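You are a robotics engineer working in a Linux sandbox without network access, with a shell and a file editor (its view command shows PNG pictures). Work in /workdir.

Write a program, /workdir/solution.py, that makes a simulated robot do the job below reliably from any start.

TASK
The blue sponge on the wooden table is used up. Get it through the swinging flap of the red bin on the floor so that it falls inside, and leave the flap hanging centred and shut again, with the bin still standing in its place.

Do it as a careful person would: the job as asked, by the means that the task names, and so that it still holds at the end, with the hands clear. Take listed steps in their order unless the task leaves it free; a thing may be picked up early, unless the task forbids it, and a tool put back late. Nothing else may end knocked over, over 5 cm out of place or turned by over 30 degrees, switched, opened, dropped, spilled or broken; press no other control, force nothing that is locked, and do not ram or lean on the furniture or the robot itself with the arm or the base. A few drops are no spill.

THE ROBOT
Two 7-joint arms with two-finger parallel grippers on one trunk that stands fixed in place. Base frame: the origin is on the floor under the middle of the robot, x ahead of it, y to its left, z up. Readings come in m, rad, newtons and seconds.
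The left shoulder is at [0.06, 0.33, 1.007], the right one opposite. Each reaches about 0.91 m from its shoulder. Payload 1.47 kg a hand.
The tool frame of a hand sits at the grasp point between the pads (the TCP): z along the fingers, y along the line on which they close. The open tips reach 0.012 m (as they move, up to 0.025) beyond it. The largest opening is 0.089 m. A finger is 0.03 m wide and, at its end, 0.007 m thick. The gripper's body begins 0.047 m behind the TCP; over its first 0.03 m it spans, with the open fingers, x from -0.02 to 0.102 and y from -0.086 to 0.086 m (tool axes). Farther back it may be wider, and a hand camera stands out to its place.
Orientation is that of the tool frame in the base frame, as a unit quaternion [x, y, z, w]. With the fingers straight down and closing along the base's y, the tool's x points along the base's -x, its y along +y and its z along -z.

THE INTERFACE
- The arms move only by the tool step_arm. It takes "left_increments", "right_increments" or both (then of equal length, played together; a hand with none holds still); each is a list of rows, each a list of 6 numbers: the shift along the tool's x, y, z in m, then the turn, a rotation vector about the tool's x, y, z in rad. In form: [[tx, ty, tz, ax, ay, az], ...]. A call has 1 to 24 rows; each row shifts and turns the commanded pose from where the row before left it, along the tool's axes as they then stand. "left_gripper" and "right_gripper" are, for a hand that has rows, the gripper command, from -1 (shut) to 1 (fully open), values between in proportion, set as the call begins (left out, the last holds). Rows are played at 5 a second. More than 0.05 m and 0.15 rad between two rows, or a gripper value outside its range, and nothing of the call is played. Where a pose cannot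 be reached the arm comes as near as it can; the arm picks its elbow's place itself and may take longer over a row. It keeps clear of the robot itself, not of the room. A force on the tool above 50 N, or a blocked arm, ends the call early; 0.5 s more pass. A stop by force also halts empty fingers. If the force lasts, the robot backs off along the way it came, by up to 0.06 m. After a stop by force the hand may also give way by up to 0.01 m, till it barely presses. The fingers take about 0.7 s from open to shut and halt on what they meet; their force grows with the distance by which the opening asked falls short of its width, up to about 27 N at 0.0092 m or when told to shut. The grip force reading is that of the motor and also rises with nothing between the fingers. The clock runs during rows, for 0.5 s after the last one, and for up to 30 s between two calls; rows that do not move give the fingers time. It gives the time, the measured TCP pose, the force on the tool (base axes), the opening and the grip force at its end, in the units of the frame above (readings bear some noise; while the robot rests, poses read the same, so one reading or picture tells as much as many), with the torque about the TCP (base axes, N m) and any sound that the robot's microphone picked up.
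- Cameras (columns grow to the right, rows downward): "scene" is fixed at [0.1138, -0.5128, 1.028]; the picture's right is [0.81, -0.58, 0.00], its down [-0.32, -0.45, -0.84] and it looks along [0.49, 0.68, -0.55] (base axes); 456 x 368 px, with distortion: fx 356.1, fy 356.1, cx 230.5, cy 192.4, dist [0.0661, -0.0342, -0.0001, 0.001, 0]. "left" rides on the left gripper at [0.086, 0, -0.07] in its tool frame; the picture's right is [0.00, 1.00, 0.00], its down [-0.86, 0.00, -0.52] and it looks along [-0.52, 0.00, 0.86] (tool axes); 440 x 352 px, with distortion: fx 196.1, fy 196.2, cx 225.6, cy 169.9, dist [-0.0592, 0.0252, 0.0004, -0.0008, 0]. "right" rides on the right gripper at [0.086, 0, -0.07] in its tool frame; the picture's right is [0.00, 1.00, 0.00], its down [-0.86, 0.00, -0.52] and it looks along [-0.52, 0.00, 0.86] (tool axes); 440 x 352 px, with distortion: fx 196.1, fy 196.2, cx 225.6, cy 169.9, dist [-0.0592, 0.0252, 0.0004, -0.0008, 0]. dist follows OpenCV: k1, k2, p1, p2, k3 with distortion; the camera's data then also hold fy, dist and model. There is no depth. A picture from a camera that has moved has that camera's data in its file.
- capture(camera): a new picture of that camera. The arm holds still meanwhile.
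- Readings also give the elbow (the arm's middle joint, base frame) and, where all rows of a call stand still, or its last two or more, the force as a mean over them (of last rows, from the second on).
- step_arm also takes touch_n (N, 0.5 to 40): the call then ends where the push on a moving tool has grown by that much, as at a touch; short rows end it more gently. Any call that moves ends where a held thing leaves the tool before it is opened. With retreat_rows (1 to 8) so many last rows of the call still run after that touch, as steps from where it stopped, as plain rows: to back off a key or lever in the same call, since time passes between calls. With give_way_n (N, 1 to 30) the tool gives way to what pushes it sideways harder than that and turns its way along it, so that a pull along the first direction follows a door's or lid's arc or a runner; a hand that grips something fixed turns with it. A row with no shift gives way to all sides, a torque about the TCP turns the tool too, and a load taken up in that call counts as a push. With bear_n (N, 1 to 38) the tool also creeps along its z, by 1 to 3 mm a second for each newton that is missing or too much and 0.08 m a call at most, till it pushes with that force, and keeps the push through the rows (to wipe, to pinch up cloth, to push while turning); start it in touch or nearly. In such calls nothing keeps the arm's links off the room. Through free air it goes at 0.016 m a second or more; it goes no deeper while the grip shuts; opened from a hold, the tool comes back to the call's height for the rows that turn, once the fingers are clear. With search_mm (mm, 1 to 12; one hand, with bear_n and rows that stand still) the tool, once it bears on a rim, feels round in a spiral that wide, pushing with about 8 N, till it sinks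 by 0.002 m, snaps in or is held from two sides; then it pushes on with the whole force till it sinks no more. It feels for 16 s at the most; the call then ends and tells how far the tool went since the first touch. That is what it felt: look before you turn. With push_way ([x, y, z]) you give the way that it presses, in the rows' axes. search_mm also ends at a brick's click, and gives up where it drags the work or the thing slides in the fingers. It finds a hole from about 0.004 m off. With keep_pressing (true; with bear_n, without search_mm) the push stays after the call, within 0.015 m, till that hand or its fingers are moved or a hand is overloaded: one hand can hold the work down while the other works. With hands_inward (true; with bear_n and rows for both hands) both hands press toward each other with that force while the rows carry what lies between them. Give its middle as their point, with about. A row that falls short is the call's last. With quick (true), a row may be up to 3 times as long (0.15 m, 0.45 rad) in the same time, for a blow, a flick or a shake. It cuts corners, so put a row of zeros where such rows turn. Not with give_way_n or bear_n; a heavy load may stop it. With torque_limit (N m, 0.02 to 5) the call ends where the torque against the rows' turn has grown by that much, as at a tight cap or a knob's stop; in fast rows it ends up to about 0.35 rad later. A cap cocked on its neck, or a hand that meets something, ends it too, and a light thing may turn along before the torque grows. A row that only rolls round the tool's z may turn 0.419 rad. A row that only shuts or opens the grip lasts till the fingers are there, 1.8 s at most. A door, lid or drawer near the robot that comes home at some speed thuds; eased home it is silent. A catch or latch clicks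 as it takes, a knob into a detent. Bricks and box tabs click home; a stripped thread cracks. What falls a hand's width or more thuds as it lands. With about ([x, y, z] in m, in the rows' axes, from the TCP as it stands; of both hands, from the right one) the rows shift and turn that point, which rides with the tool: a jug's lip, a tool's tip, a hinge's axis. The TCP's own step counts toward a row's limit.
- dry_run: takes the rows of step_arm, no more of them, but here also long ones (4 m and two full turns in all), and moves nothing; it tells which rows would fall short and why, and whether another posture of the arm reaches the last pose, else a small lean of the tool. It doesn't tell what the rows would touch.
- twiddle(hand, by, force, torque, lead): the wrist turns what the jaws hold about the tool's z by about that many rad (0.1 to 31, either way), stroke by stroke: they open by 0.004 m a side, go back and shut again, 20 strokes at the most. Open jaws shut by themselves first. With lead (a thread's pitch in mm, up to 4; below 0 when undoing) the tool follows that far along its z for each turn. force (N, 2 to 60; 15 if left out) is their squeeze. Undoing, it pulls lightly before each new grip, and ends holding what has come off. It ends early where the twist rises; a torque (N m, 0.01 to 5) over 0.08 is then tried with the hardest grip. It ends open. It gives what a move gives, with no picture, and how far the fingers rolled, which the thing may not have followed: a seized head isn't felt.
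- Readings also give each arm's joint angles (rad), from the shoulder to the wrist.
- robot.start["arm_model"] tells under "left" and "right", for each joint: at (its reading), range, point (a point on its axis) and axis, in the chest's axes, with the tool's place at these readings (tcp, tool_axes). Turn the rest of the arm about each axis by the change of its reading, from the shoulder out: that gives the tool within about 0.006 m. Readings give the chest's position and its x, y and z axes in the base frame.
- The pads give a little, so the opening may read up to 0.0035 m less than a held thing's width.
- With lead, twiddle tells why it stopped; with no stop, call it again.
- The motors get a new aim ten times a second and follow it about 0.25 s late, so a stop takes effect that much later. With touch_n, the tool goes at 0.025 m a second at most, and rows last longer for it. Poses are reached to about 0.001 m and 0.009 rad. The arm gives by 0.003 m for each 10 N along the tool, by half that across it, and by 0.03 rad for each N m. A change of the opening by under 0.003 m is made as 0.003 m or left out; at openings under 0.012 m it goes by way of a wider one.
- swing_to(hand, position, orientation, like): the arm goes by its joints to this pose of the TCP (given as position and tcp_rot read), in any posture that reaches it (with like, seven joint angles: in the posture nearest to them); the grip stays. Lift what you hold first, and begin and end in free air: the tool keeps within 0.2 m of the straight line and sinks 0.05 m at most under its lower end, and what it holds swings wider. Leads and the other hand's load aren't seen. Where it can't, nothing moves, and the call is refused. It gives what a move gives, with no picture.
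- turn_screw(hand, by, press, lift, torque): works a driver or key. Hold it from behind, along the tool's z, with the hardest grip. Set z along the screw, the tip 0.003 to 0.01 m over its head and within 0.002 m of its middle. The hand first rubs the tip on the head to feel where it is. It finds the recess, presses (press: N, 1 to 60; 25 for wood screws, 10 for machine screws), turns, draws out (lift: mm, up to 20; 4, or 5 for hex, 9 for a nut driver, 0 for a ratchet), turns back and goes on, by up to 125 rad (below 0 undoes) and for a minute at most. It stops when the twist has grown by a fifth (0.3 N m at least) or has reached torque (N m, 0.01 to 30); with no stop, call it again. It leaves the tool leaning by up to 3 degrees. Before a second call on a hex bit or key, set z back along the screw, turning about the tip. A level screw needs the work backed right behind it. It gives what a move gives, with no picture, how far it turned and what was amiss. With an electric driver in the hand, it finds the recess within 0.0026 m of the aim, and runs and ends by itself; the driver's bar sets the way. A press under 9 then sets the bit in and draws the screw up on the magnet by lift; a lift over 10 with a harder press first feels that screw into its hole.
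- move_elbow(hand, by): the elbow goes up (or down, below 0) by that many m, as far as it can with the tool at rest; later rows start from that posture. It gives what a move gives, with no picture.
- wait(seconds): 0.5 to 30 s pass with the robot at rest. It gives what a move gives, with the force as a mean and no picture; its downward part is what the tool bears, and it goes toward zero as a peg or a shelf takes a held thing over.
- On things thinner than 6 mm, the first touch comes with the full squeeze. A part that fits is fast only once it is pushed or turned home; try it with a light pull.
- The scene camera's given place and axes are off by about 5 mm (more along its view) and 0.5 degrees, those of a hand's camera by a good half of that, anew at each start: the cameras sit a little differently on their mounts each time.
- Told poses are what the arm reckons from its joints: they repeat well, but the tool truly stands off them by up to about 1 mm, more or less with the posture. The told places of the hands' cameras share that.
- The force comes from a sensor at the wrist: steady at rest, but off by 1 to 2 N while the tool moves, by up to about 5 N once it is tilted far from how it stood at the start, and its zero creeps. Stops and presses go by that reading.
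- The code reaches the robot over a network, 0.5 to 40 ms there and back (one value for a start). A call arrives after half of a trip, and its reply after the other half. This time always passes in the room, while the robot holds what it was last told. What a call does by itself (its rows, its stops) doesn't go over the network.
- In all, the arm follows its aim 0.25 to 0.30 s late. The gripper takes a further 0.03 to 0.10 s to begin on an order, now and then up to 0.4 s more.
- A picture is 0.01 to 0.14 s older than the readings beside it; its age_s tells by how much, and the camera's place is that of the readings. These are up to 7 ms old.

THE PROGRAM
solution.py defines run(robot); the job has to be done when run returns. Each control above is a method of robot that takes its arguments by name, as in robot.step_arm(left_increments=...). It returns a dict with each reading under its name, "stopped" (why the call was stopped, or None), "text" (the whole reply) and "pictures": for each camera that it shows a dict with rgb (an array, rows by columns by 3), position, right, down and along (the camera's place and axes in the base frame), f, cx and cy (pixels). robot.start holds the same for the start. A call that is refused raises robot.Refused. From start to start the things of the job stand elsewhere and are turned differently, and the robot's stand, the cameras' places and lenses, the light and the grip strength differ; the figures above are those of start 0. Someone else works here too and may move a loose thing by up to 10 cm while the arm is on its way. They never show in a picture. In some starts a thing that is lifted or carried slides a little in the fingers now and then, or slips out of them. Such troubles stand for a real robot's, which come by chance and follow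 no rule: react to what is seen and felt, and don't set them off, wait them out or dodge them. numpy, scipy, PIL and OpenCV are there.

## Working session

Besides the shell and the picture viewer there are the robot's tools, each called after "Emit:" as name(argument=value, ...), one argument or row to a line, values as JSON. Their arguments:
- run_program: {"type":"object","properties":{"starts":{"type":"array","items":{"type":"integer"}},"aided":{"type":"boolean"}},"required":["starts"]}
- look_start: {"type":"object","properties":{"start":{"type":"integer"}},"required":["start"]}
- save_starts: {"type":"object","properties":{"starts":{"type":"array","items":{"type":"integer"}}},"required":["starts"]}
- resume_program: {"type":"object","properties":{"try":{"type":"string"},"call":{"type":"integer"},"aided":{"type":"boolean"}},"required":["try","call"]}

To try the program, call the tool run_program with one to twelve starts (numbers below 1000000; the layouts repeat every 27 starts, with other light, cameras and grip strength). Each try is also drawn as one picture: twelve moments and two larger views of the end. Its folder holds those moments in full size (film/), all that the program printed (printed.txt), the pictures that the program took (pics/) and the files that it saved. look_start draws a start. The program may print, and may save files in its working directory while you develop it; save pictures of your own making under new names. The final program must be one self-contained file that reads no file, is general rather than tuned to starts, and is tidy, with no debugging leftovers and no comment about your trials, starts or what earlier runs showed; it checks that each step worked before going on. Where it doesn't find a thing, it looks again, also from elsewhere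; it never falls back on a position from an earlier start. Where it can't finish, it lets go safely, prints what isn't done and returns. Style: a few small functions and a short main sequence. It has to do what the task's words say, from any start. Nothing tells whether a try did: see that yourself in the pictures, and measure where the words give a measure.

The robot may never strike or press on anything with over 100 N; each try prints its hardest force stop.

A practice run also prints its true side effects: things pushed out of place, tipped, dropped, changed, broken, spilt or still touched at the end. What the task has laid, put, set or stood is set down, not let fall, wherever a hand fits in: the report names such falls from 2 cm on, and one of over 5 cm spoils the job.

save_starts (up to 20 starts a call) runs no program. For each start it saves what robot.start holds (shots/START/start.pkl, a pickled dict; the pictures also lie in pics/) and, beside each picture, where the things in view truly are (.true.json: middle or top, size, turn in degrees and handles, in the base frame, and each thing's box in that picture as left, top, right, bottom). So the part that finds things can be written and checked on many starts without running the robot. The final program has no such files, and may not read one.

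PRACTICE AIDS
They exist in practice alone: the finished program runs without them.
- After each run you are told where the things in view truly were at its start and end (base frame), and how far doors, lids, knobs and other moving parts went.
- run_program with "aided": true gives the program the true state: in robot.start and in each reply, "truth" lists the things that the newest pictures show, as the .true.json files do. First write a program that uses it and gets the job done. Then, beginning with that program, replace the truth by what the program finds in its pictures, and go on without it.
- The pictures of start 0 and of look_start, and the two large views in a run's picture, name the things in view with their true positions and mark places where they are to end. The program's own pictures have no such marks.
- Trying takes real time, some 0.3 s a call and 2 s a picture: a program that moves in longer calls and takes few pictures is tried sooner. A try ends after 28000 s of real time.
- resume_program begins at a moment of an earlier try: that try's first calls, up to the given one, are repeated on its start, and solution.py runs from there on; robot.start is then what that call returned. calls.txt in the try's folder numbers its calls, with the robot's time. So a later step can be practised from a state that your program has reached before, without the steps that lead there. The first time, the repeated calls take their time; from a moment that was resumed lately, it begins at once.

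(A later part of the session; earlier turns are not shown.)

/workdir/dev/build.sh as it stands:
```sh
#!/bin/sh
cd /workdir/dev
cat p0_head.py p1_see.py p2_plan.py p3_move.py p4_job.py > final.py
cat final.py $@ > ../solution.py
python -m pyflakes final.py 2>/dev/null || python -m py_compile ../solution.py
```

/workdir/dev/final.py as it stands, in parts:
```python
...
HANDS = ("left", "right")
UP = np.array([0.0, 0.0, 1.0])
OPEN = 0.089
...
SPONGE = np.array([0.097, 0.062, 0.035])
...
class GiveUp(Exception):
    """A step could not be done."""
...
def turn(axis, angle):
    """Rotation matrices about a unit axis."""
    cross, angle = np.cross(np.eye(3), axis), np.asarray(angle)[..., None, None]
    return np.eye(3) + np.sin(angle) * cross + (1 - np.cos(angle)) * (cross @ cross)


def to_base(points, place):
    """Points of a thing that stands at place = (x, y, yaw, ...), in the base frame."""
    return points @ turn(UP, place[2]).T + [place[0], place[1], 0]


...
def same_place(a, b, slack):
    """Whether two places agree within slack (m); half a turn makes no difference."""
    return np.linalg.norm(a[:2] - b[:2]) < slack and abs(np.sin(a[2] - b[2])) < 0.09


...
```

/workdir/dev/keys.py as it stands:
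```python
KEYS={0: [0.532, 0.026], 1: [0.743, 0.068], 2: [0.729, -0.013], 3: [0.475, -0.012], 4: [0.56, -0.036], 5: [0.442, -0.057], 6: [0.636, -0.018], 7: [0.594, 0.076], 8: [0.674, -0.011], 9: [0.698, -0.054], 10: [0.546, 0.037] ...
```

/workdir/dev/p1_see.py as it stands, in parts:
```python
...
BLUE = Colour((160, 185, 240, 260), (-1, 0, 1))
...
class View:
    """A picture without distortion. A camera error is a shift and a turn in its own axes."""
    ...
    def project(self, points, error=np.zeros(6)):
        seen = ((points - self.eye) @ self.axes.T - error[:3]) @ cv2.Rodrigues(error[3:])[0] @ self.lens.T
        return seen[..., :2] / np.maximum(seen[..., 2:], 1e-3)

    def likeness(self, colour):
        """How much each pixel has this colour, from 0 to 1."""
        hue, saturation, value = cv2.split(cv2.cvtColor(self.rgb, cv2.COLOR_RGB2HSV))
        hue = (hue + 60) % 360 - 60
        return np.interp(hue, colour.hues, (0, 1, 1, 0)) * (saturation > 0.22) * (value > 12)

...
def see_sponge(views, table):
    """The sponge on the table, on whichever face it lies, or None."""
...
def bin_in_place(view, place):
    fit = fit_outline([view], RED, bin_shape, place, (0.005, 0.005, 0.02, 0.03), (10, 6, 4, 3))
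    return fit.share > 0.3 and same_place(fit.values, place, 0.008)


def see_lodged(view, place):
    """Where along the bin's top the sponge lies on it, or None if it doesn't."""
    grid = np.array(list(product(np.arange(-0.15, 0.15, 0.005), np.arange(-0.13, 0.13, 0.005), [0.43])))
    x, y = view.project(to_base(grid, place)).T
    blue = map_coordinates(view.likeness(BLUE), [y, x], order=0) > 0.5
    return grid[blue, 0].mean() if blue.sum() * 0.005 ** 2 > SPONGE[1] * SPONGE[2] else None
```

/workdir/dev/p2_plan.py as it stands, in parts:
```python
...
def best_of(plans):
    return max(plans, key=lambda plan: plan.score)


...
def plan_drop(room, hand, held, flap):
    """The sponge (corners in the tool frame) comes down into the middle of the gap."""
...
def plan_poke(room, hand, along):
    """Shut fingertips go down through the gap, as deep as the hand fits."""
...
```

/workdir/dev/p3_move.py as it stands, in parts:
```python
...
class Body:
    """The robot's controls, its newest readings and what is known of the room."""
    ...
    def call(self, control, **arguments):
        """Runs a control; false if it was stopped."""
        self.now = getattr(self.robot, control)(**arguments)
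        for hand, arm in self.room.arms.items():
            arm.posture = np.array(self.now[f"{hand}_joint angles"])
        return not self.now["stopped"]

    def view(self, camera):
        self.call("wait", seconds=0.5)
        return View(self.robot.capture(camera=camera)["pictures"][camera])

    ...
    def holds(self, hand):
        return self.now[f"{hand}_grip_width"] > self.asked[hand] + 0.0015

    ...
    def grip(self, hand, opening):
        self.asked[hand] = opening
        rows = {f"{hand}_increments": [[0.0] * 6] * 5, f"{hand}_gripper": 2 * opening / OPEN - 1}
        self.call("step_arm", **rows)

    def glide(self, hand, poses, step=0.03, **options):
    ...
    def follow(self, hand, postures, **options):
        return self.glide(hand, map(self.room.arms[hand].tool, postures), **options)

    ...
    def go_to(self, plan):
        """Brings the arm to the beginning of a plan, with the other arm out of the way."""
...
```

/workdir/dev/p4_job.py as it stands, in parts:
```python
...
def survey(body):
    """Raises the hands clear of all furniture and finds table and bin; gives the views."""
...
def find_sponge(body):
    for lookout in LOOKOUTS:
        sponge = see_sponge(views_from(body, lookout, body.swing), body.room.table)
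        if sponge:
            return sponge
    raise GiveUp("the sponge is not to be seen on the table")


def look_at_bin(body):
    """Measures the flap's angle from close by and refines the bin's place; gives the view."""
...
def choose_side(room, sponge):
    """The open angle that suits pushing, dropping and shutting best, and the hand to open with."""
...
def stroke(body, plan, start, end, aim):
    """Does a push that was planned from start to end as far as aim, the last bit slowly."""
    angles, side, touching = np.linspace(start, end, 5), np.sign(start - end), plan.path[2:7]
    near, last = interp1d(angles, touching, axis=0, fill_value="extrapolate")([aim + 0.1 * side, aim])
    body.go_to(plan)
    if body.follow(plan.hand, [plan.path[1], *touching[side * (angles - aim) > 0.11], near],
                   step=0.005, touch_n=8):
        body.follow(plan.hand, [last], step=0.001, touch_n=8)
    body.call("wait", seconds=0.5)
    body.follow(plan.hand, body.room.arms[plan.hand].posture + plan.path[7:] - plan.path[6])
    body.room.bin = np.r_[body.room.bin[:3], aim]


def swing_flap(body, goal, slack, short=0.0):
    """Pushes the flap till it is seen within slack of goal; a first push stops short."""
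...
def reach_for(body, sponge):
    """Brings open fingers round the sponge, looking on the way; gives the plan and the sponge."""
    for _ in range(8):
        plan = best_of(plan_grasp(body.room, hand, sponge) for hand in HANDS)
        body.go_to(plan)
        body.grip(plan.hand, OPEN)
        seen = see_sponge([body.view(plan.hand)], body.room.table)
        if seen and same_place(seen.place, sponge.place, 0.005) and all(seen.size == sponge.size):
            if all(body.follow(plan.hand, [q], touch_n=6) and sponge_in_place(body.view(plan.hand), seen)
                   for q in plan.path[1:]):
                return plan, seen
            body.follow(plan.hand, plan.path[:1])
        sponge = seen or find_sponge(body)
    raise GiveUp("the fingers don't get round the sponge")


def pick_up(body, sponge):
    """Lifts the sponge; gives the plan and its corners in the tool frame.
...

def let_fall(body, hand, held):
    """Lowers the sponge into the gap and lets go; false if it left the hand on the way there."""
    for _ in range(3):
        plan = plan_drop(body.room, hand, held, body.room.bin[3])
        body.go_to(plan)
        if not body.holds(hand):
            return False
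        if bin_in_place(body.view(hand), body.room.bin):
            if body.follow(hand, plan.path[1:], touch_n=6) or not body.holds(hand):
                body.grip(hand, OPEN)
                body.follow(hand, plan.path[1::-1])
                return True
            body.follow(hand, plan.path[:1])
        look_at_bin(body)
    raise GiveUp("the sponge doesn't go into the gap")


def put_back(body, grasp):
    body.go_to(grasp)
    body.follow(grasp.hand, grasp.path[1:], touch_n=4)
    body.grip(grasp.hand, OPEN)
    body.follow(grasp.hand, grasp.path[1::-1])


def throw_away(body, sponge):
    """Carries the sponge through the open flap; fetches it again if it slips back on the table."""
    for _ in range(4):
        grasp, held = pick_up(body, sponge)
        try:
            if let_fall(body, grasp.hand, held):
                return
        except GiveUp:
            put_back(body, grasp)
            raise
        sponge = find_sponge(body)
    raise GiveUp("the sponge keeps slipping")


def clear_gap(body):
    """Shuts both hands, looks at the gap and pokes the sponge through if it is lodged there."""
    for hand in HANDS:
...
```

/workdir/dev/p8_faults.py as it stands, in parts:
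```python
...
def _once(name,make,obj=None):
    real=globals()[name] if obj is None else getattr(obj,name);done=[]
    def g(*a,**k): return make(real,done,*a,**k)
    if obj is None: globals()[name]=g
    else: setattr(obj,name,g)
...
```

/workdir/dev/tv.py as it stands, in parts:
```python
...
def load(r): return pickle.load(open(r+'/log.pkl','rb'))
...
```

Emit:
run_program(
  starts=[54,58,59,60,66,67,68,69,71,74],
  aided=true,
)

```text
start 54: the program ran to its end; ended at 211 s after 111 calls; force stops 0; side effects: none; picture: runs/018_start54/film.png
truly, at the start (base frame, m): sponge middle [0.6, 0.32, 0.838]; oily rag bin middle [0.532, 0.026, 0.249], turned 175.0 degrees; drum pump crank middle [0.629, -0.4, 0.789], turned to 0.0 degrees (shut 0.0, open 360.0); oily rag bin flap middle [0.532, 0.028, 0.456], turned to 0.0 degrees (shut 0.0, open -62.0)
truly, at the end (base frame, m): oily rag bin middle [0.532, 0.026, 0.249], turned 175.0 degrees; oily rag bin flap middle [0.532, 0.029, 0.456], turned to -0.6 degrees (shut 0.0, open -62.0); blunt centre punch middle [0.625, 0.55, 0.826], turned -88.0 degrees
truly, parts that move: drum pump crank turns from 0 (shut) to 360 (open) degrees: 0 at the start, 0 to 0 on the way, 0 at the end; oily rag bin flap turns from 0 (shut) to -62 (open) degrees: 0 at the start, -57.8 to 0 on the way, -0.6 at the end
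layout 0
[4] table (383 195 -0.1) 0.74
[4] bin (532 26 -4.2 0.7) 0.68 true flap 0.0
[4] sponge (597 322 90.0) 0.035 [0.91 0.25 0.19]
[5] bin (535 24 -4.7 0.0) 0.79 true flap 0.0
[5]   push right -3.5 aim 58.0
[6] bin (534 24 -5.0 58.0) 0.85 true flap -57.8
FAULT believed [0.597 0.422 1.571]
[7] sponge (598 322 89.8) 0.035 [0.82 0.25 0.19]
[8] sponge (598 323 89.9) 0.035 [0.83 0.42 0.63]
[10]   picked left -4.3 opening 0.0292
[12] bin (533 23 -4.8 58.4) 0.81 true flap -57.8
[12]   push right -3.4 aim 3.0
[13] bin (533 25 -5.1 3.7) 0.81 true flap -4.0
[13]   push right -3.4 aim -0.7
[14] bin (534 24 -4.9 0.8) 0.79 true flap -0.6
clock 210.5

start 58: the program ran to its end; ended at 219 s after 116 calls; force stops 0; side effects: none; picture: runs/018_start58/film.png
truly, at the start (base frame, m): sponge middle [0.6, 0.32, 0.838]; oily rag bin middle [0.56, -0.036, 0.249], turned 146.0 degrees; drum pump crank middle [0.629, -0.4, 0.789], turned to 0.0 degrees (shut 0.0, open 360.0); oily rag bin flap middle [0.561, -0.034, 0.456], turned to 0.0 degrees (shut 0.0, open -62.0)
truly, at the end (base frame, m): oily rag bin middle [0.56, -0.036, 0.249], turned 146.0 degrees; oily rag bin flap middle [0.562, -0.034, 0.456], turned to -0.8 degrees (shut 0.0, open -62.0); drum pump crank middle [0.629, -0.4, 0.789], turned to 0.0 degrees (shut 0.0, open 360.0)
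truly, parts that move: drum pump crank turns from 0 (shut) to 360 (open) degrees: 0 at the start, 0 to 0 on the way, 0 at the end; oily rag bin flap turns from 0 (shut) to -62 (open) degrees: 0 at the start, -57.1 to 0 on the way, -0.8 at the end
layout 4
[4] table (387 195 -0.1) 0.75
[4] bin (561 -37 146.1 -2.5) 0.73 true flap 0.0
[4] sponge (601 322 89.5) 0.035 [0.94 0.43 0.29]
[5] bin (562 -35 146.3 0.2) 0.78 true flap 0.0
[5]   push right -3.5 aim -58.0
[6] bin (561 -34 146.1 -56.9) 0.85 true flap -57.1
[7] sponge (602 318 89.9) 0.035 [0.85 0.35 0.63]
FAULT late [0.637 0.328 1.57 ]
[8] sponge (603 318 89.7) 0.035 [0.89 0.2  0.45]
FAULT late [0.638 0.328 1.566]
[9] sponge_in_place False 0.27
[10] sponge (603 318 89.7) 0.035 [0.88 0.2  0.47]
[11] sponge (602 318 90.0) 0.035 [0.83 0.42 0.63]
[13]   picked left -4.3 opening 0.0296
[15] bin (564 -37 145.9 -57.1) 0.86 true flap -57.1
[15]   push left -3.4 aim -3.0
[16] bin (564 -36 146.3 -4.1) 0.78 true flap -4.8
[16]   push left -3.4 aim 1.1
[17] bin (564 -37 146.3 -0.3) 0.80 true flap -0.8
clock 218.6

start 59: the program ran to its end; ended at 240 s after 129 calls; force stops 0; side effects: none; picture: runs/018_start59/film.png
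truly, at the start (base frame, m): sponge middle [0.6, 0.32, 0.838]; oily rag bin middle [0.442, -0.057, 0.249], turned 152.0 degrees; oily rag bin flap middle [0.443, -0.055, 0.456], turned to 0.0 degrees (shut 0.0, open -62.0); drum pump crank middle [0.629, -0.4, 0.789], turned to 0.0 degrees (shut 0.0, open 360.0)
truly, at the end (base frame, m): oily rag bin middle [0.442, -0.057, 0.249], turned 152.0 degrees; oily rag bin flap middle [0.443, -0.055, 0.456], turned to 0.2 degrees (shut 0.0, open -62.0); drum pump crank middle [0.629, -0.4, 0.789], turned to 0.0 degrees (shut 0.0, open 360.0)
truly, parts that move: oily rag bin flap turns from 0 (shut) to -62 (open) degrees: 0 at the start, -57.9 to 0.2 on the way, 0.2 at the end; drum pump crank turns from 0 (shut) to 360 (open) degrees: 0 at the start, 0 to 0 on the way, 0 at the end
layout 5
[4] table (386 196 -0.0) 0.71
[4] bin (444 -57 152.0 2.6) 0.72 true flap 0.0
[4] sponge (600 321 89.6) 0.035 [0.93 0.41 0.24]
[5] bin (444 -61 151.6 -0.2) 0.83 true flap 0.0
[5]   push right -3.4 aim -58.0
[6] bin (445 -53 151.8 -58.2) 0.83 true flap -57.9
[7] sponge (600 320 90.1) 0.035 [0.81 0.28 0.63]
FAULT late [0.6   0.36  1.573]
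[8] sponge (601 320 90.1) 0.035 [0.89 0.47 0.73]
FAULT late [0.601 0.36  1.573]
[9] sponge_in_place False 0.44
[10] sponge (601 320 90.1) 0.035 [0.9  0.47 0.73]
[11] sponge (601 320 90.1) 0.035 [0.8  0.42 0.64]
[13]   picked left -4.3 opening 0.0299
[15] bin (443 -56 151.9 -58.3) 0.84 true flap -57.9
[15]   push left -3.4 aim -3.0
[16] bin (444 -56 152.3 -4.1) 0.81 true flap -4.5
[16]   push left -3.4 aim 1.1
[17] bin (444 -56 152.0 -1.9) 0.81 true flap -1.6
[17]   push left -3.4 aim 3.0
[18] bin (444 -55 152.4 0.9) 0.81 true flap 0.2
clock 240.3

start 60: the program ran to its end; ended at 199 s after 102 calls; force stops 0; side effects: none; picture: runs/018_start60/film.png
truly, at the start (base frame, m): sponge middle [0.6, 0.32, 0.838]; oily rag bin middle [0.636, -0.018, 0.249], turned -106.0 degrees; drum pump crank middle [0.629, -0.4, 0.789], turned to 0.0 degrees (shut 0.0, open 360.0); oily rag bin flap middle [0.634, -0.018, 0.456], turned to 0.0 degrees (shut 0.0, open -62.0)
truly, at the end (base frame, m): sponge middle [0.681, -0.06, 0.022]; oily rag bin middle [0.636, -0.018, 0.249], turned -106.0 degrees; oily rag bin flap middle [0.634, -0.018, 0.456], turned to 1.1 degrees (shut 0.0, open -62.0); blunt centre punch middle [0.625, 0.55, 0.826], turned -88.0 degrees; polishing compound middle [0.785, 0.32, 0.834], turned -90.0 degrees
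truly, parts that move: drum pump crank turns from 0 (shut) to 360 (open) degrees: 0 at the start, 0 to 0 on the way, 0 at the end; oily rag bin flap turns from 0 (shut) to -62 (open) degrees: 0 at the start, 0 to 60 on the way, 1.1 at the end
layout 6
[4] table (385 197 -0.2) 0.70
[4] bin (637 -18 73.7 -0.9) 0.69 true flap 0.0
[4] sponge (599 319 89.7) 0.035 [0.92 0.39 0.27]
[5] bin (638 -21 73.6 0.9) 0.85 true flap 0.0
[5]   push right -3.7 aim -58.0
[6] bin (639 -21 73.4 -59.4) 0.83 true flap 60.0
[7] sponge (600 321 90.0) 0.035 [0.8  0.33 0.63]
[9]   picked left -4.3 opening 0.0296
    glide step_arm t=129 stopped: stopped in row 4 (left hand): the force on the tool changed by as much as was asked; the commanded pose now lies on the row's line, as far along as the tool got heard: None
FAULT lodged
[10] bin (639 -20 73.8 -59.2) 0.84 true flap 60.0
[10]   push right -3.6 aim -3.0
[11] bin (638 -21 73.6 -5.6) 0.86 true flap 6.4
[11]   push right -3.6 aim 2.6
[12] bin (638 -21 73.7 -0.3) 0.84 true flap 1.1
clock 199.4

start 66: the program ran to its end; ended at 227 s after 121 calls; force stops 0; side effects: none; picture: runs/018_start66/film.png
truly, at the start (base frame, m): sponge middle [0.65, 0.32, 0.838]; oily rag bin middle [0.426, 0.061, 0.249], turned 65.0 degrees; drum pump crank middle [0.679, -0.4, 0.789], turned to 0.0 degrees (shut 0.0, open 360.0); oily rag bin flap middle [0.428, 0.06, 0.456], turned to 0.0 degrees (shut 0.0, open -62.0)
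truly, at the end (base frame, m): sponge middle [0.649, 0.322, 0.838]; oily rag bin middle [0.426, 0.061, 0.249], turned 65.0 degrees; oily rag bin flap middle [0.428, 0.06, 0.456], turned to 0.5 degrees (shut 0.0, open -62.0)
truly, parts that move: drum pump crank turns from 0 (shut) to 360 (open) degrees: 0 at the start, 0 to 0 on the way, 0 at the end; oily rag bin flap turns from 0 (shut) to -62 (open) degrees: 0 at the start, 0 to 57.6 on the way, 0.5 at the end
layout 12
[4] table (449 197 -0.0) 0.65
[4] bin (425 62 65.1 3.6) 0.80 true flap 0.0
[4] sponge (650 319 89.8) 0.035 [0.88 0.42 0.3 ]
[5] bin (426 59 64.9 0.6) 0.80 true flap 0.0
[5]   push right -3.6 aim 58.0
[6] bin (427 57 65.1 56.9) 0.78 true flap 57.6
[7] sponge (649 320 89.7) 0.035 [0.85 0.42 0.62]
[9]   picked left -4.3 opening 0.0291
[11] bin (424 62 64.7 57.8) 0.58 true flap 57.6
[13] bin (424 61 64.6 57.7) 0.64 true flap 57.6
[15] bin (424 62 64.8 57.6) 0.70 true flap 57.6
    glide step_arm t=171 stopped: stopped in row 4 (left hand): the force on the tool changed by as much as was asked; the commanded pose now lies on the row's line, as far along as the tool got heard: None
The sponge is not known to be in the bin: the sponge doesn't go into the gap.
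[16] bin (425 62 64.9 57.8) 0.74 true flap 57.6
[16]   push left -3.4 aim 3.0
[17] bin (424 63 64.6 4.8) 0.84 true flap 4.7
[17]   push left -3.4 aim -1.8
[18] bin (424 62 64.7 0.3) 0.83 true flap 0.5
clock 227.4

start 67: the program ran to its end; ended at 181 s after 92 calls; force stops 0; side effects: none; picture: runs/018_start67/film.png
truly, at the start (base frame, m): sponge middle [0.6, 0.37, 0.838]; oily rag bin middle [0.502, 0.096, 0.249], turned -11.0 degrees; drum pump crank middle [0.629, -0.35, 0.789], turned to 0.0 degrees (shut 0.0, open 360.0); oily rag bin flap middle [0.502, 0.094, 0.456], turned to 0.0 degrees (shut 0.0, open -62.0)
truly, at the end (base frame, m): oily rag bin middle [0.502, 0.096, 0.249], turned -11.0 degrees; oily rag bin flap middle [0.502, 0.094, 0.456], turned to 0.5 degrees (shut 0.0, open -62.0); drum pump crank middle [0.629, -0.35, 0.789], turned to 0.0 degrees (shut 0.0, open 360.0)
truly, parts that move: drum pump crank turns from 0 (shut) to 360 (open) degrees: 0 at the start, 0 to 0 on the way, 0 at the end; oily rag bin flap turns from 0 (shut) to -62 (open) degrees: 0 at the start, 0 to 60.4 on the way, 0.5 at the end
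layout 13
[4] table (395 246 -0.1) 0.64
[4] bin (503 100 -10.6 -1.7) 0.79 true flap 0.0
[4] sponge (600 373 90.0) 0.035 [0.91 0.38 0.26]
[5] bin (500 94 -10.6 0.6) 0.82 true flap 0.0
[5]   push left -3.5 aim 58.0
[6] bin (502 93 -10.5 60.6) 0.85 true flap 60.4
[7] sponge (603 373 89.8) 0.035 [0.81 0.44 0.64]
[9]   picked left -4.3 opening 0.0292
    glide step_arm t=122 stopped: stopped in row 4 (left hand): the force on the tool changed by as much as was asked; the commanded pose now lies on the row's line, as far along as the tool got heard: None
FAULT lodged
[10] bin (502 93 -10.4 60.5) 0.83 true flap 60.4
[10]   push left -3.4 aim 3.0
[11] bin (499 96 -10.6 4.7) 0.80 true flap 4.4
[11]   push left -3.4 aim -1.7
[12] bin (499 95 -10.6 1.0) 0.82 true flap 0.5
clock 181.1

start 68: the program ran to its end; ended at 201 s after 103 calls; force stops 0; side effects: none; picture: runs/018_start68/film.png
truly, at the start (base frame, m): sponge middle [0.65, 0.32, 0.838]; oily rag bin middle [0.539, -0.096, 0.249], turned 50.0 degrees; drum pump crank middle [0.679, -0.4, 0.789], turned to 0.0 degrees (shut 0.0, open 360.0); oily rag bin flap middle [0.541, -0.098, 0.456], turned to 0.0 degrees (shut 0.0, open -62.0)
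truly, at the end (base frame, m): oily rag bin middle [0.539, -0.096, 0.249], turned 49.0 degrees; oily rag bin flap middle [0.541, -0.098, 0.456], turned to -0.4 degrees (shut 0.0, open -62.0); abrasive pad middle [0.52, 0.7, 0.831]
truly, parts that move: drum pump crank turns from 0 (shut) to 360 (open) degrees: 0 at the start, 0 to 0 on the way, 0 at the end; oily rag bin flap turns from 0 (shut) to -62 (open) degrees: 0 at the start, -54.8 to 0 on the way, -0.4 at the end
layout 14
[4] table (434 199 -0.1) 0.67
[4] bin (537 -94 49.7 -3.6) 0.79 true flap 0.0
[4] sponge (648 321 90.0) 0.035 [0.94 0.42 0.33]
FAULT bin believed [ 0.607 -0.024  1.168  0.   ]
[5] bin (536 -95 49.7 -0.1) 0.78 true flap 0.0
[5]   push right -3.6 aim -58.0
[6] bin (535 -95 49.6 -54.9) 0.85 true flap -54.8
[7] sponge (652 320 89.7) 0.035 [0.82 0.42 0.63]
[9]   picked left -4.3 opening 0.0297
[11] bin (537 -99 49.3 -55.0) 0.86 true flap -54.8
[11]   push right -3.4 aim -3.0
[12] bin (536 -94 49.6 -4.0) 0.82 true flap -3.9
[12]   push right -3.4 aim 1.0
[13] bin (536 -95 49.5 -0.1) 0.81 true flap -0.4
clock 200.6

start 69: the program ran to its end; ended at 216 s after 109 calls; force stops 0; side effects: none; picture: runs/018_start69/film.png
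truly, at the start (base frame, m): sponge middle [0.6, 0.37, 0.838]; oily rag bin middle [0.506, 0.037, 0.249], turned -116.0 degrees; drum pump crank middle [0.629, -0.35, 0.789], turned to 0.0 degrees (shut 0.0, open 360.0); oily rag bin flap middle [0.504, 0.038, 0.456], turned to 0.0 degrees (shut 0.0, open -62.0)
truly, at the end (base frame, m): oily rag bin middle [0.506, 0.037, 0.249], turned -116.0 degrees; oily rag bin flap middle [0.504, 0.038, 0.456], turned to -0.4 degrees (shut 0.0, open -62.0); drum pump crank middle [0.629, -0.35, 0.789], turned to 0.0 degrees (shut 0.0, open 360.0)
truly, parts that move: drum pump crank turns from 0 (shut) to 360 (open) degrees: 0 at the start, 0 to 0 on the way, 0 at the end; oily rag bin flap turns from 0 (shut) to -62 (open) degrees: 0 at the start, -0.4 to 56.1 on the way, -0.4 at the end
layout 15
[4] table (387 248 0.0) 0.74
[4] bin (506 40 63.9 -6.6) 0.73 true flap 0.0
[4] sponge (600 372 89.9) 0.035 [0.89 0.22 0.23]
[5] bin (508 39 63.7 -0.8) 0.72 true flap 0.0
[5]   push left -3.5 aim -58.0
[6] bin (508 38 63.8 -56.5) 0.77 true flap 56.1
[7] sponge (601 371 90.0) 0.035 [0.83 0.43 0.62]
[9]   picked left -4.3 opening 0.0289
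FAULT bin believed [ 0.437  0.109  0.814 -0.987]
[11] bin None 0.22 true flap 56.1
[12] bin (508 40 63.8 -55.8) 0.83 true flap 56.1
[12]   push left -3.4 aim -3.0
[13] bin (506 38 63.9 -4.5) 0.76 true flap 4.1
[13]   push left -3.4 aim 1.5
[14] bin (504 37 63.6 0.6) 0.76 true flap -0.4
clock 215.8

start 71: the program ran to its end; ended at 209 s after 109 calls; force stops 0; side effects: none; picture: runs/018_start71/film.png
truly, at the start (base frame, m): sponge middle [0.6, 0.32, 0.838]; oily rag bin middle [0.787, 0.037, 0.249], turned -35.0 degrees; drum pump crank middle [0.629, -0.4, 0.789], turned to 0.0 degrees (shut 0.0, open 360.0)
truly, at the end (base frame, m): sponge middle [0.761, 0.097, 0.022]; oily rag bin middle [0.787, 0.037, 0.249], turned -35.0 degrees; oily rag bin flap middle [0.786, 0.035, 0.456], turned to -0.1 degrees (shut 0.0, open -62.0); drum pump crank middle [0.629, -0.4, 0.789], turned to 0.0 degrees (shut 0.0, open 360.0); polishing compound middle [0.785, 0.32, 0.834], turned -90.0 degrees; polishing compound middle [0.845, 0.32, 0.834], turned -90.0 degrees
truly, parts that move: drum pump crank turns from 0 (shut) to 360 (open) degrees: 0 at the start, 0 to 0 on the way, 0 at the end; oily rag bin flap turns from 0 (shut) to -62 (open) degrees: 0 at the start, -0.1 to 59.3 on the way, -0.1 at the end
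layout 17
[4] table (387 196 0.1) 0.69
[4] bin (789 40 144.8 -0.2) 0.62
[4] sponge (602 324 89.9) 0.035 [0.9  0.25 0.17]
[5] bin (785 33 145.3 -0.1) 0.84 true flap 0.0
[5]   push left -4.9 aim -58.0
[6] bin (785 32 145.2 -59.5) 0.81 true flap 59.3
[7] sponge (600 316 90.4) 0.035 [0.8  0.39 0.63]
[8] sponge (600 315 90.3) 0.035 [0.82 0.43 0.63]
[10]   picked left -4.3 opening 0.0299
FAULT lodged
[11] bin (786 33 145.1 -59.6) 0.87 true flap 59.3
[11]   push left -4.6 aim -3.0
[12] bin (786 33 145.3 -4.1) 0.88 true flap 3.4
[12]   push left -4.6 aim 1.1
[13] bin (785 35 145.2 -1.6) 0.86 true flap 1.3
[13]   push left -4.6 aim 2.7
[14] bin (784 33 145.2 0.2) 0.85 true flap -0.1
clock 209.1

start 74: the program ran to its end; ended at 277 s after 148 calls; force stops 0; side effects: none; picture: runs/018_start74/film.png
truly, at the start (base frame, m): sponge middle [0.933, 0.014, 0.838]; oily rag bin middle [0.467, 0.006, 0.249], turned -153.0 degrees; drum pump crank middle [0.445, -0.516, 0.789], turned to 0.0 degrees (shut 0.0, open 360.0); oily rag bin flap middle [0.466, 0.008, 0.456], turned to 0.0 degrees (shut 0.0, open -62.0)
truly, at the end (base frame, m): oily rag bin middle [0.467, 0.006, 0.249], turned -153.0 degrees; oily rag bin flap middle [0.466, 0.008, 0.456], turned to -0.1 degrees (shut 0.0, open -62.0); drum pump crank middle [0.445, -0.516, 0.789], turned to 0.0 degrees (shut 0.0, open 360.0)
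truly, parts that move: drum pump crank turns from 0 (shut) to 360 (open) degrees: 0 at the start, 0 to 0 on the way, 0 at the end; oily rag bin flap turns from 0 (shut) to -62 (open) degrees: 0 at the start, -58.6 to 0 on the way, -0.1 at the end
layout 20
[4] table (696 80 -44.9) 0.47
[4] bin (466 6 27.8 -4.3) 0.80 true flap 0.0
[4] sponge (932 11 45.1) 0.035 [0.76 0.33 0.24]
[5] bin (465 7 27.7 0.9) 0.84 true flap 0.0
[5]   push right -3.5 aim 58.0
[6] bin (466 7 27.0 59.2) 0.79 true flap -58.6
[7] sponge (929 12 45.0) 0.035 [0.78 0.17 0.3 ]
[10] sponge (839 60 53.1) 0.035 [0.89 0.48 0.63]
[11] sponge (840 59 53.3) 0.035 [0.83 0.42 0.54]
[13]   picked right -6.5 opening 0.0293
FAULT slip at [0.805 0.015 0.936]
[13]   NOT DELIVERED
[16] sponge (804 26 47.3) 0.035 [0.78 0.36 0.38]
[17] sponge (813 31 48.6) 0.035 [0.82 0.44 0.61]
[18] sponge (813 32 48.7) 0.035 [0.87 0.46 0.62]
[20]   picked right -5.6 opening 0.0293
[21] bin_in_place True 0.39
[22] bin (466 7 27.4 58.8) 0.79 true flap -58.6
[22]   push right -3.4 aim 3.0
[23] bin (465 7 27.6 5.2) 0.85 true flap -5.1
[23]   push right -3.4 aim -2.2
[24] bin (465 8 27.8 -0.1) 0.85 true flap -0.1
clock 276.8
```

```bash
cd /workdir; grep -n "" runs/017_start60/calls.txt | cut -c1-110 | sed -n 62,82p
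```

```text
62:62 121.1 s swing_to
63:63 122.4 s swing_to
64:64 126.8 s step_arm
65:65 128.9 s step_arm
66:66 130.2 s step_arm
67:67 132.4 s step_arm
68:68 134.0 s swing_to
69:69 135.4 s swing_to
70:70 136.8 s swing_to
71:71 138.3 s swing_to
72:72 139.7 s swing_to
73:73 140.7 s wait
74:74 140.7 s capture
75:75 143.8 s swing_to
76:76 144.9 s swing_to
77:77 146.1 s swing_to
78:78 150.3 s step_arm
79:79 151.6 s step_arm
80:80 153.2 s swing_to
81:81 154.4 s swing_to
82:82 155.5 s swing_to
```

Emit:
save_starts(
  starts=[60],
)

```text
shots/60: start.pkl, pics/000_scene.true.json, pics/000_right.true.json, pics/000_left.true.json
```

```bash
cd /workdir/dev; python - <<'E'
import pickle,numpy as np,json
d=pickle.load(open('/workdir/shots/60/start.pkl','rb'))
am=json.loads(json.dumps(d['arm_model'],default=lambda x:x.tolist()))
open('res.py','w').write('''
def _run(robot):
    robot.start.setdefault('arm_model',%r);robot.start.setdefault('chest position',%r)
    body=Body(robot);body.room.table=np.array([.385,.197,0]);body.room.bin=np.array([.638,-.019,np.radians(73.6),np.radians(-58.5)])
    body.working_hand='left';body.asked['right']=0
    try:
        clear_gap(body);swing_flap(body,0,slack=np.radians(1.5),short=np.radians(3))
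    except GiveUp as why: print(why)
'''%(am,list(d['chest position'])))
E
./build.sh p9_debug.py res.py; rm -rf /workdir/__pycache__
```

```text
(no output)
```

Emit:
resume_program(
  try="017_start60",
  call=67,
  aided=true,
)

```text
start 60: the program ran to its end; ended at 221 s after 49 calls; force stops 0; side effects: none; picture: runs/020_start60/film.png
truly, at the start (base frame, m): sponge middle [0.6, 0.32, 0.838]; oily rag bin middle [0.636, -0.018, 0.249], turned -106.0 degrees; drum pump crank middle [0.629, -0.4, 0.789], turned to 0.0 degrees (shut 0.0, open 360.0); oily rag bin flap middle [0.634, -0.018, 0.456], turned to 0.0 degrees (shut 0.0, open -62.0)
truly, at the end (base frame, m): sponge middle [0.647, 0.074, 0.022]; oily rag bin middle [0.636, -0.018, 0.249], turned -106.0 degrees; oily rag bin flap middle [0.635, -0.018, 0.455], turned to 1.8 degrees (shut 0.0, open -62.0); blunt centre punch middle [0.625, 0.55, 0.826], turned -88.0 degrees
truly, parts that move: drum pump crank turns from 0 (shut) to 360 (open) degrees: 0 at the start, 0 to 0 on the way, 0 at the end; oily rag bin flap turns from 0 (shut) to -62 (open) degrees: 0 at the start, 0 to 62 on the way, 1.8 at the end
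[0] bin (639 -20 73.9 -58.5) 0.85 true flap 59.4
[0] LODGED -0.024680851063829678
[0]   poke left -6.0 tip z 0.352
[0]   poke right -5.3 tip z 0.343
[1] bin (639 -21 73.5 -61.3) 0.81 true flap 62.0
[1]   push right -3.6 aim -3.0
[2] bin (638 -21 73.7 -5.5) 0.80 true flap 6.1
[2]   push right -3.6 aim 2.5
[3] bin (638 -22 73.8 -1.3) 0.85 true flap 1.8
clock 221.1
```

```bash
cd /workdir/dev; cat > t17.py <<'E'
from tv import *
import glob
for r in sorted(glob.glob('/workdir/runs/01[5-8]*'))+glob.glob('/workdir/runs/020*'):
    if not os.path.exists(r+'/log.pkl'): continue
    o=[]
    for l in load(r):
        if l[0]=='look_at_bin' and abs(l[6][3])>.5:
            v=View(l[2]);grid=np.array(list(product(np.arange(-.15,.15,.005),np.arange(-.13,.13,.005),[.43])));x,y=v.project(to_base(grid,l[6])).T
            a=(map_coordinates(v.likeness(BLUE),[y,x],order=0)>.5).sum()*25
            if a: o.append((int(a),round(v.eye[2],2)))
    if o: print(r.split('/')[-1],o)
E
python t17.py; python - <<'E'
def sub(f,a,b):
    s=open(f).read();assert s.count(a)==1,(f,a,s.count(a));open(f,'w').write(s.replace(a,b))
sub('p1_see.py','> SPONGE[1] * SPONGE[2] else None','> SPONGE[0] * SPONGE[1] / 2 else None')
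sub('p3_move.py','''        self.asked[hand] = opening
        rows = {f"{hand}_increments": [[0.0] * 6] * 5, f"{hand}_gripper": 2 * opening / OPEN - 1}
        self.call("step_arm", **rows)
''','''        if opening != self.asked[hand]:
            self.asked[hand] = opening
            rows = {f"{hand}_increments": [[0.0] * 6] * 5, f"{hand}_gripper": 2 * opening / OPEN - 1}
            self.call("step_arm", **rows)
''')
sub('p4_job.py','''    body.go_to(plan)
    if body.follow(plan.hand, [plan.path[1], *touching''','''    body.grip(plan.hand, 0)
    body.go_to(plan)
    if body.follow(plan.hand, [plan.path[1], *touching''')
sub('p4_job.py','''    for _ in range(8):
        plan = best_of(plan_grasp''','''    for slack in np.linspace(0.005, 0.01, 8):
        plan = best_of(plan_grasp''')
sub('p4_job.py','same_place(seen.place, sponge.place, 0.005)','same_place(seen.place, sponge.place, slack)')
s=open('p4_job.py').read()
s=s[:s.index('def let_fall')]+'''def let_fall(body, hand, held):
    """Lowers the sponge into the gap and lets go; false if it slips out before or doesn't go in."""
    room, confirmed = body.room, False
    for _ in range(3):
        plan, planned_for = plan_drop(room, hand, held, room.bin[3]), room.bin
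        body.go_to(plan)
        if not body.holds(hand):
            break
        if confirmed or bin_in_place(body.view(hand), room.bin):
            if body.follow(hand, plan.path[1:], touch_n=6) or not body.holds(hand):
                body.grip(hand, OPEN)
                body.follow(hand, plan.path[1::-1])
                body.grip(hand, 0)
                return True
            body.follow(hand, plan.path[:1])
        look_at_bin(body)
        confirmed = same_place(room.bin, planned_for, 0.01)
    return False


def put_back(body, grasp):
    body.go_to(grasp)
    body.follow(grasp.hand, grasp.path[1:], touch_n=4)
    body.grip(grasp.hand, OPEN)
    body.follow(grasp.hand, grasp.path[1::-1])


def throw_away(body, sponge, wide):
    """Opens the flap and carries the sponge through; after a mishap it begins anew from the table."""
    for _ in range(4):
        swing_flap(body, wide, slack=np.radians(6))
        grasp, held = pick_up(body, sponge)
        try:
            if let_fall(body, grasp.hand, held):
                return
        finally:
            if body.holds(grasp.hand):
                put_back(body, grasp)
        sponge = find_sponge(body)
    raise GiveUp("it doesn't get into the gap")


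def clear_gap(body):
    """Looks at the gap and pokes the sponge through if it is lodged there."""
    for _ in range(4):
        along = see_lodged(look_at_bin(body), body.room.bin)
        if along is None:
            return
        plan = best_of(plan_poke(body.room, hand, np.clip(along, -0.09, 0.09)) for hand in HANDS)
        body.grip(plan.hand, 0)
        body.go_to(plan)
        body.follow(plan.hand, plan.path[1:], touch_n=15)
        body.follow(plan.hand, plan.path[1::-1])
    raise GiveUp("the sponge is lodged on top of the bin")


def run(robot):
    body = Body(robot)
    try:
        sponge = see_sponge(survey(body), body.room.table) or find_sponge(body)
        wide, body.working_hand = choose_side(body.room, sponge)
        look_at_bin(body)
    except GiveUp as why:
        print(f"Nothing is done: {why}.")
        return
    try:
        throw_away(body, sponge, wide)
    except GiveUp as why:
        print(f"The sponge is not known to be in the bin: {why}.")
    try:
        clear_gap(body)
        swing_flap(body, 0, slack=np.radians(1.5), short=np.radians(3))
    except GiveUp as why:
        print(f"The flap is not shut: {why}.")
'''
open('p4_job.py','w').write(s)
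E
cat >> p8_faults.py <<'E'
def f_blocked():
    def m(real,done,body,hand,held):
        if not done: done.append(1);held=held@turn(UP,np.pi/2)+[0,0,0];print('FAULT wrong held')
        return real(body,hand,held)
    _once('let_fall',m)
E
cat > fsel.py <<'E'
FAULTS={12:f_nodrop,3:f_blocked,0:f_blocked,25:f_slip_table}
E
./build.sh p9_debug.py p8_faults.py keys.py fsel.py; rm -rf /workdir/__pycache__
```

```text
015_start116 [(825, np.float64(0.71))]
015_start118 [(25, np.float64(0.71))]
016_start128 [(150, np.float64(0.71))]
017_start60 [(7025, np.float64(0.71)), (6850, np.float64(0.72)), (6250, np.float64(0.72)), (5125, np.float64(0.72))]
018_start66 [(15675, np.float64(0.71)), (14900, np.float64(0.71)), (12500, np.float64(0.71))]
018_start71 [(75, np.float64(0.71))]
020_start60 [(7050, np.float64(0.7))]
```

Emit:
run_program(
  starts=[66,57,54,79],
  aided=true,
)

```text
start 66: the program ran to its end; ended at 196 s after 104 calls; force stops 0; side effects: none; picture: runs/021_start66/film.png
truly, at the start (base frame, m): sponge middle [0.65, 0.32, 0.838]; oily rag bin middle [0.426, 0.061, 0.249], turned 65.0 degrees; drum pump crank middle [0.679, -0.4, 0.789], turned to 0.0 degrees (shut 0.0, open 360.0); oily rag bin flap middle [0.428, 0.06, 0.456], turned to 0.0 degrees (shut 0.0, open -62.0)
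truly, at the end (base frame, m): oily rag bin middle [0.426, 0.061, 0.249], turned 65.0 degrees; oily rag bin flap middle [0.428, 0.06, 0.456], turned to 0.2 degrees (shut 0.0, open -62.0)
truly, parts that move: drum pump crank turns from 0 (shut) to 360 (open) degrees: 0 at the start, 0 to 0 on the way, 0 at the end; oily rag bin flap turns from 0 (shut) to -62 (open) degrees: 0 at the start, 0 to 58.4 on the way, 0.2 at the end
layout 12
[4] table (449 197 0.0) 0.65
[4] bin (425 62 65.1 -7.3) 0.76 true flap 0.0
[4] sponge (649 318 89.8) 0.035 [0.88 0.42 0.3 ]
[5] bin (427 58 65.0 0.4) 0.80 true flap 0.0
[5]   push right -3.6 aim 58.0
[6] bin (427 58 64.9 57.9) 0.77 true flap 58.4
[7] sponge (650 320 89.6) 0.035 [0.81 0.41 0.63]
[9]   picked left -4.3 opening 0.0291
[11] bin (424 61 64.6 58.6) 0.66 true flap 58.4
[12] bin (424 61 64.7 58.2) 0.80 true flap 58.4
[12]   push left -3.4 aim 3.0
[13] bin (423 63 64.5 4.7) 0.81 true flap 4.9
    g wait t=189 stopped: None heard: thud
[13]   push left -3.4 aim -1.7
[14] bin (424 62 64.6 0.1) 0.85 true flap 0.2
clock 195.7

start 57: the program ran to its end; ended at 229 s after 121 calls; force stops 0; side effects: none; picture: runs/021_start57/film.png
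truly, at the start (base frame, m): sponge middle [0.6, 0.32, 0.838]; oily rag bin middle [0.475, -0.012, 0.249], turned 9.0 degrees; drum pump crank middle [0.629, -0.4, 0.789], turned to 0.0 degrees (shut 0.0, open 360.0); oily rag bin flap middle [0.475, -0.014, 0.456], turned to 0.0 degrees (shut 0.0, open -62.0)
truly, at the end (base frame, m): sponge middle [0.494, -0.018, 0.022]; oily rag bin middle [0.475, -0.012, 0.249], turned 9.0 degrees; oily rag bin flap middle [0.475, -0.014, 0.456], turned to 0.8 degrees (shut 0.0, open -62.0); drum pump crank middle [0.629, -0.4, 0.789], turned to 0.0 degrees (shut 0.0, open 360.0)
truly, parts that move: drum pump crank turns from 0 (shut) to 360 (open) degrees: 0 at the start, 0 to 0 on the way, 0 at the end; oily rag bin flap turns from 0 (shut) to -62 (open) degrees: 0 at the start, 0 to 59.7 on the way, 0.8 at the end
layout 3
[4] table (387 196 -0.1) 0.63
[4] bin (477 -9 8.9 -0.4) 0.81 true flap 0.0
[4] sponge (601 322 90.0) 0.035 [0.95 0.39 0.33]
[5] bin (478 -18 9.0 0.5) 0.83 true flap 0.0
[5]   push right -3.5 aim 58.0
[6] bin (478 -18 9.1 58.5) 0.81 true flap 58.4
[7] sponge (597 319 89.9) 0.035 [0.83 0.33 0.63]
[8] sponge (597 319 89.9) 0.035 [0.8  0.41 0.63]
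[10]   picked left -4.3 opening 0.0310
FAULT wrong held
[12] bin (475 -13 9.4 60.0) 0.76 true flap 59.7
[12] LODGED -0.005205882352941042
[12]   poke left -5.8 tip z 0.347
[12]   poke right -5.0 tip z 0.350
[13] bin (476 -19 9.2 59.8) 0.80 true flap 59.6
[13]   push left -3.4 aim 3.0
[14] bin (474 -13 9.2 2.2) 0.85 true flap 2.2
[14]   push left -3.4 aim 0.8
[15] bin (475 -13 9.3 1.2) 0.84 true flap 0.8
clock 229.4

start 54: the program ran to its end; ended at 198 s after 107 calls; force stops 0; side effects: none; picture: runs/021_start54/film.png
truly, at the start (base frame, m): sponge middle [0.6, 0.32, 0.838]; oily rag bin middle [0.532, 0.026, 0.249], turned 175.0 degrees; drum pump crank middle [0.629, -0.4, 0.789], turned to 0.0 degrees (shut 0.0, open 360.0); oily rag bin flap middle [0.532, 0.028, 0.456], turned to 0.0 degrees (shut 0.0, open -62.0)
truly, at the end (base frame, m): sponge middle [0.609, 0.074, 0.037]; oily rag bin middle [0.532, 0.026, 0.249], turned 175.0 degrees; oily rag bin flap middle [0.532, 0.028, 0.456], turned to -0.1 degrees (shut 0.0, open -62.0); blunt centre punch middle [0.625, 0.55, 0.826], turned -88.0 degrees
truly, parts that move: drum pump crank turns from 0 (shut) to 360 (open) degrees: 0 at the start, 0 to 0 on the way, 0 at the end; oily rag bin flap turns from 0 (shut) to -62 (open) degrees: 0 at the start, -59.1 to 0 on the way, -0.1 at the end
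layout 0
[4] table (383 195 -0.1) 0.75
[4] bin (532 25 -4.2 0.7) 0.68 true flap 0.0
[4] sponge (597 322 90.1) 0.035 [0.91 0.27 0.2 ]
[5] bin (535 24 -4.8 0.5) 0.76 true flap 0.0
[5]   push right -3.5 aim 58.0
[6] bin (534 24 -4.9 57.1) 0.81 true flap -56.9
[7] sponge (601 317 89.8) 0.035 [0.79 0.4  0.62]
[8] sponge (601 317 89.8) 0.035 [0.79 0.42 0.62]
[10]   picked left -4.3 opening 0.0292
FAULT wrong held
[12] bin (534 23 -4.7 59.7) 0.81 true flap -59.1
[12]   push right -3.4 aim 3.0
[13] bin (534 24 -4.9 4.2) 0.79 true flap -4.3
[13]   push right -3.4 aim -1.2
[14] bin (534 24 -5.0 0.4) 0.80 true flap -0.1
clock 197.7

start 79: the program ran to its end; ended at 233 s after 127 calls; force stops 0; side effects: none; picture: runs/021_start79/film.png
truly, at the start (base frame, m): sponge middle [0.764, 0.509, 0.838]; oily rag bin middle [0.762, 0.001, 0.249], turned 7.0 degrees; oily rag bin flap middle [0.762, -0.002, 0.456], turned to 0.0 degrees (shut 0.0, open -62.0)
truly, at the end (base frame, m): sponge middle [0.808, 0.009, 0.022]; oily rag bin middle [0.762, 0.001, 0.249], turned 7.0 degrees; oily rag bin flap middle [0.762, -0.001, 0.456], turned to 0.6 degrees (shut 0.0, open -62.0)
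truly, parts that move: oily rag bin flap turns from 0 (shut) to -62 (open) degrees: 0 at the start, -61.5 to 0.6 on the way, 0.6 at the end
layout 25
[4] table (691 277 44.9) 0.74
[4] bin (763 -0 6.4 0.4) 0.85 true flap 0.0
[4] sponge (764 509 134.7) 0.035 [0.84 0.55 0.35]
[5] bin (760 -1 6.5 0.4) 0.86 true flap 0.0
[5]   push left -4.4 aim -58.0
[6] bin (762 0 6.4 -60.9) 0.88 true flap -61.5
[7] sponge (765 513 135.1) 0.035 [0.91 0.48 0.66]
[9]   picked left -4.9 opening 0.0289
FAULT slip at [0.752 0.521 0.953]
[9]   NOT DELIVERED
[12] sponge (753 513 131.0) 0.035 [0.85 0.67 0.4 ]
[13] sponge (754 515 131.7) 0.035 [0.92 0.47 0.63]
[15]   picked left -4.8 opening 0.0285
[17] bin (759 -2 6.8 -61.8) 0.82 true flap -61.5
[17]   push right -3.5 aim -3.0
[18] bin (763 2 7.0 -5.5) 0.84 true flap -5.3
[18]   push right -3.5 aim 2.5
[19] bin (763 2 7.0 1.3) 0.85 true flap 0.6
clock 233.0
```

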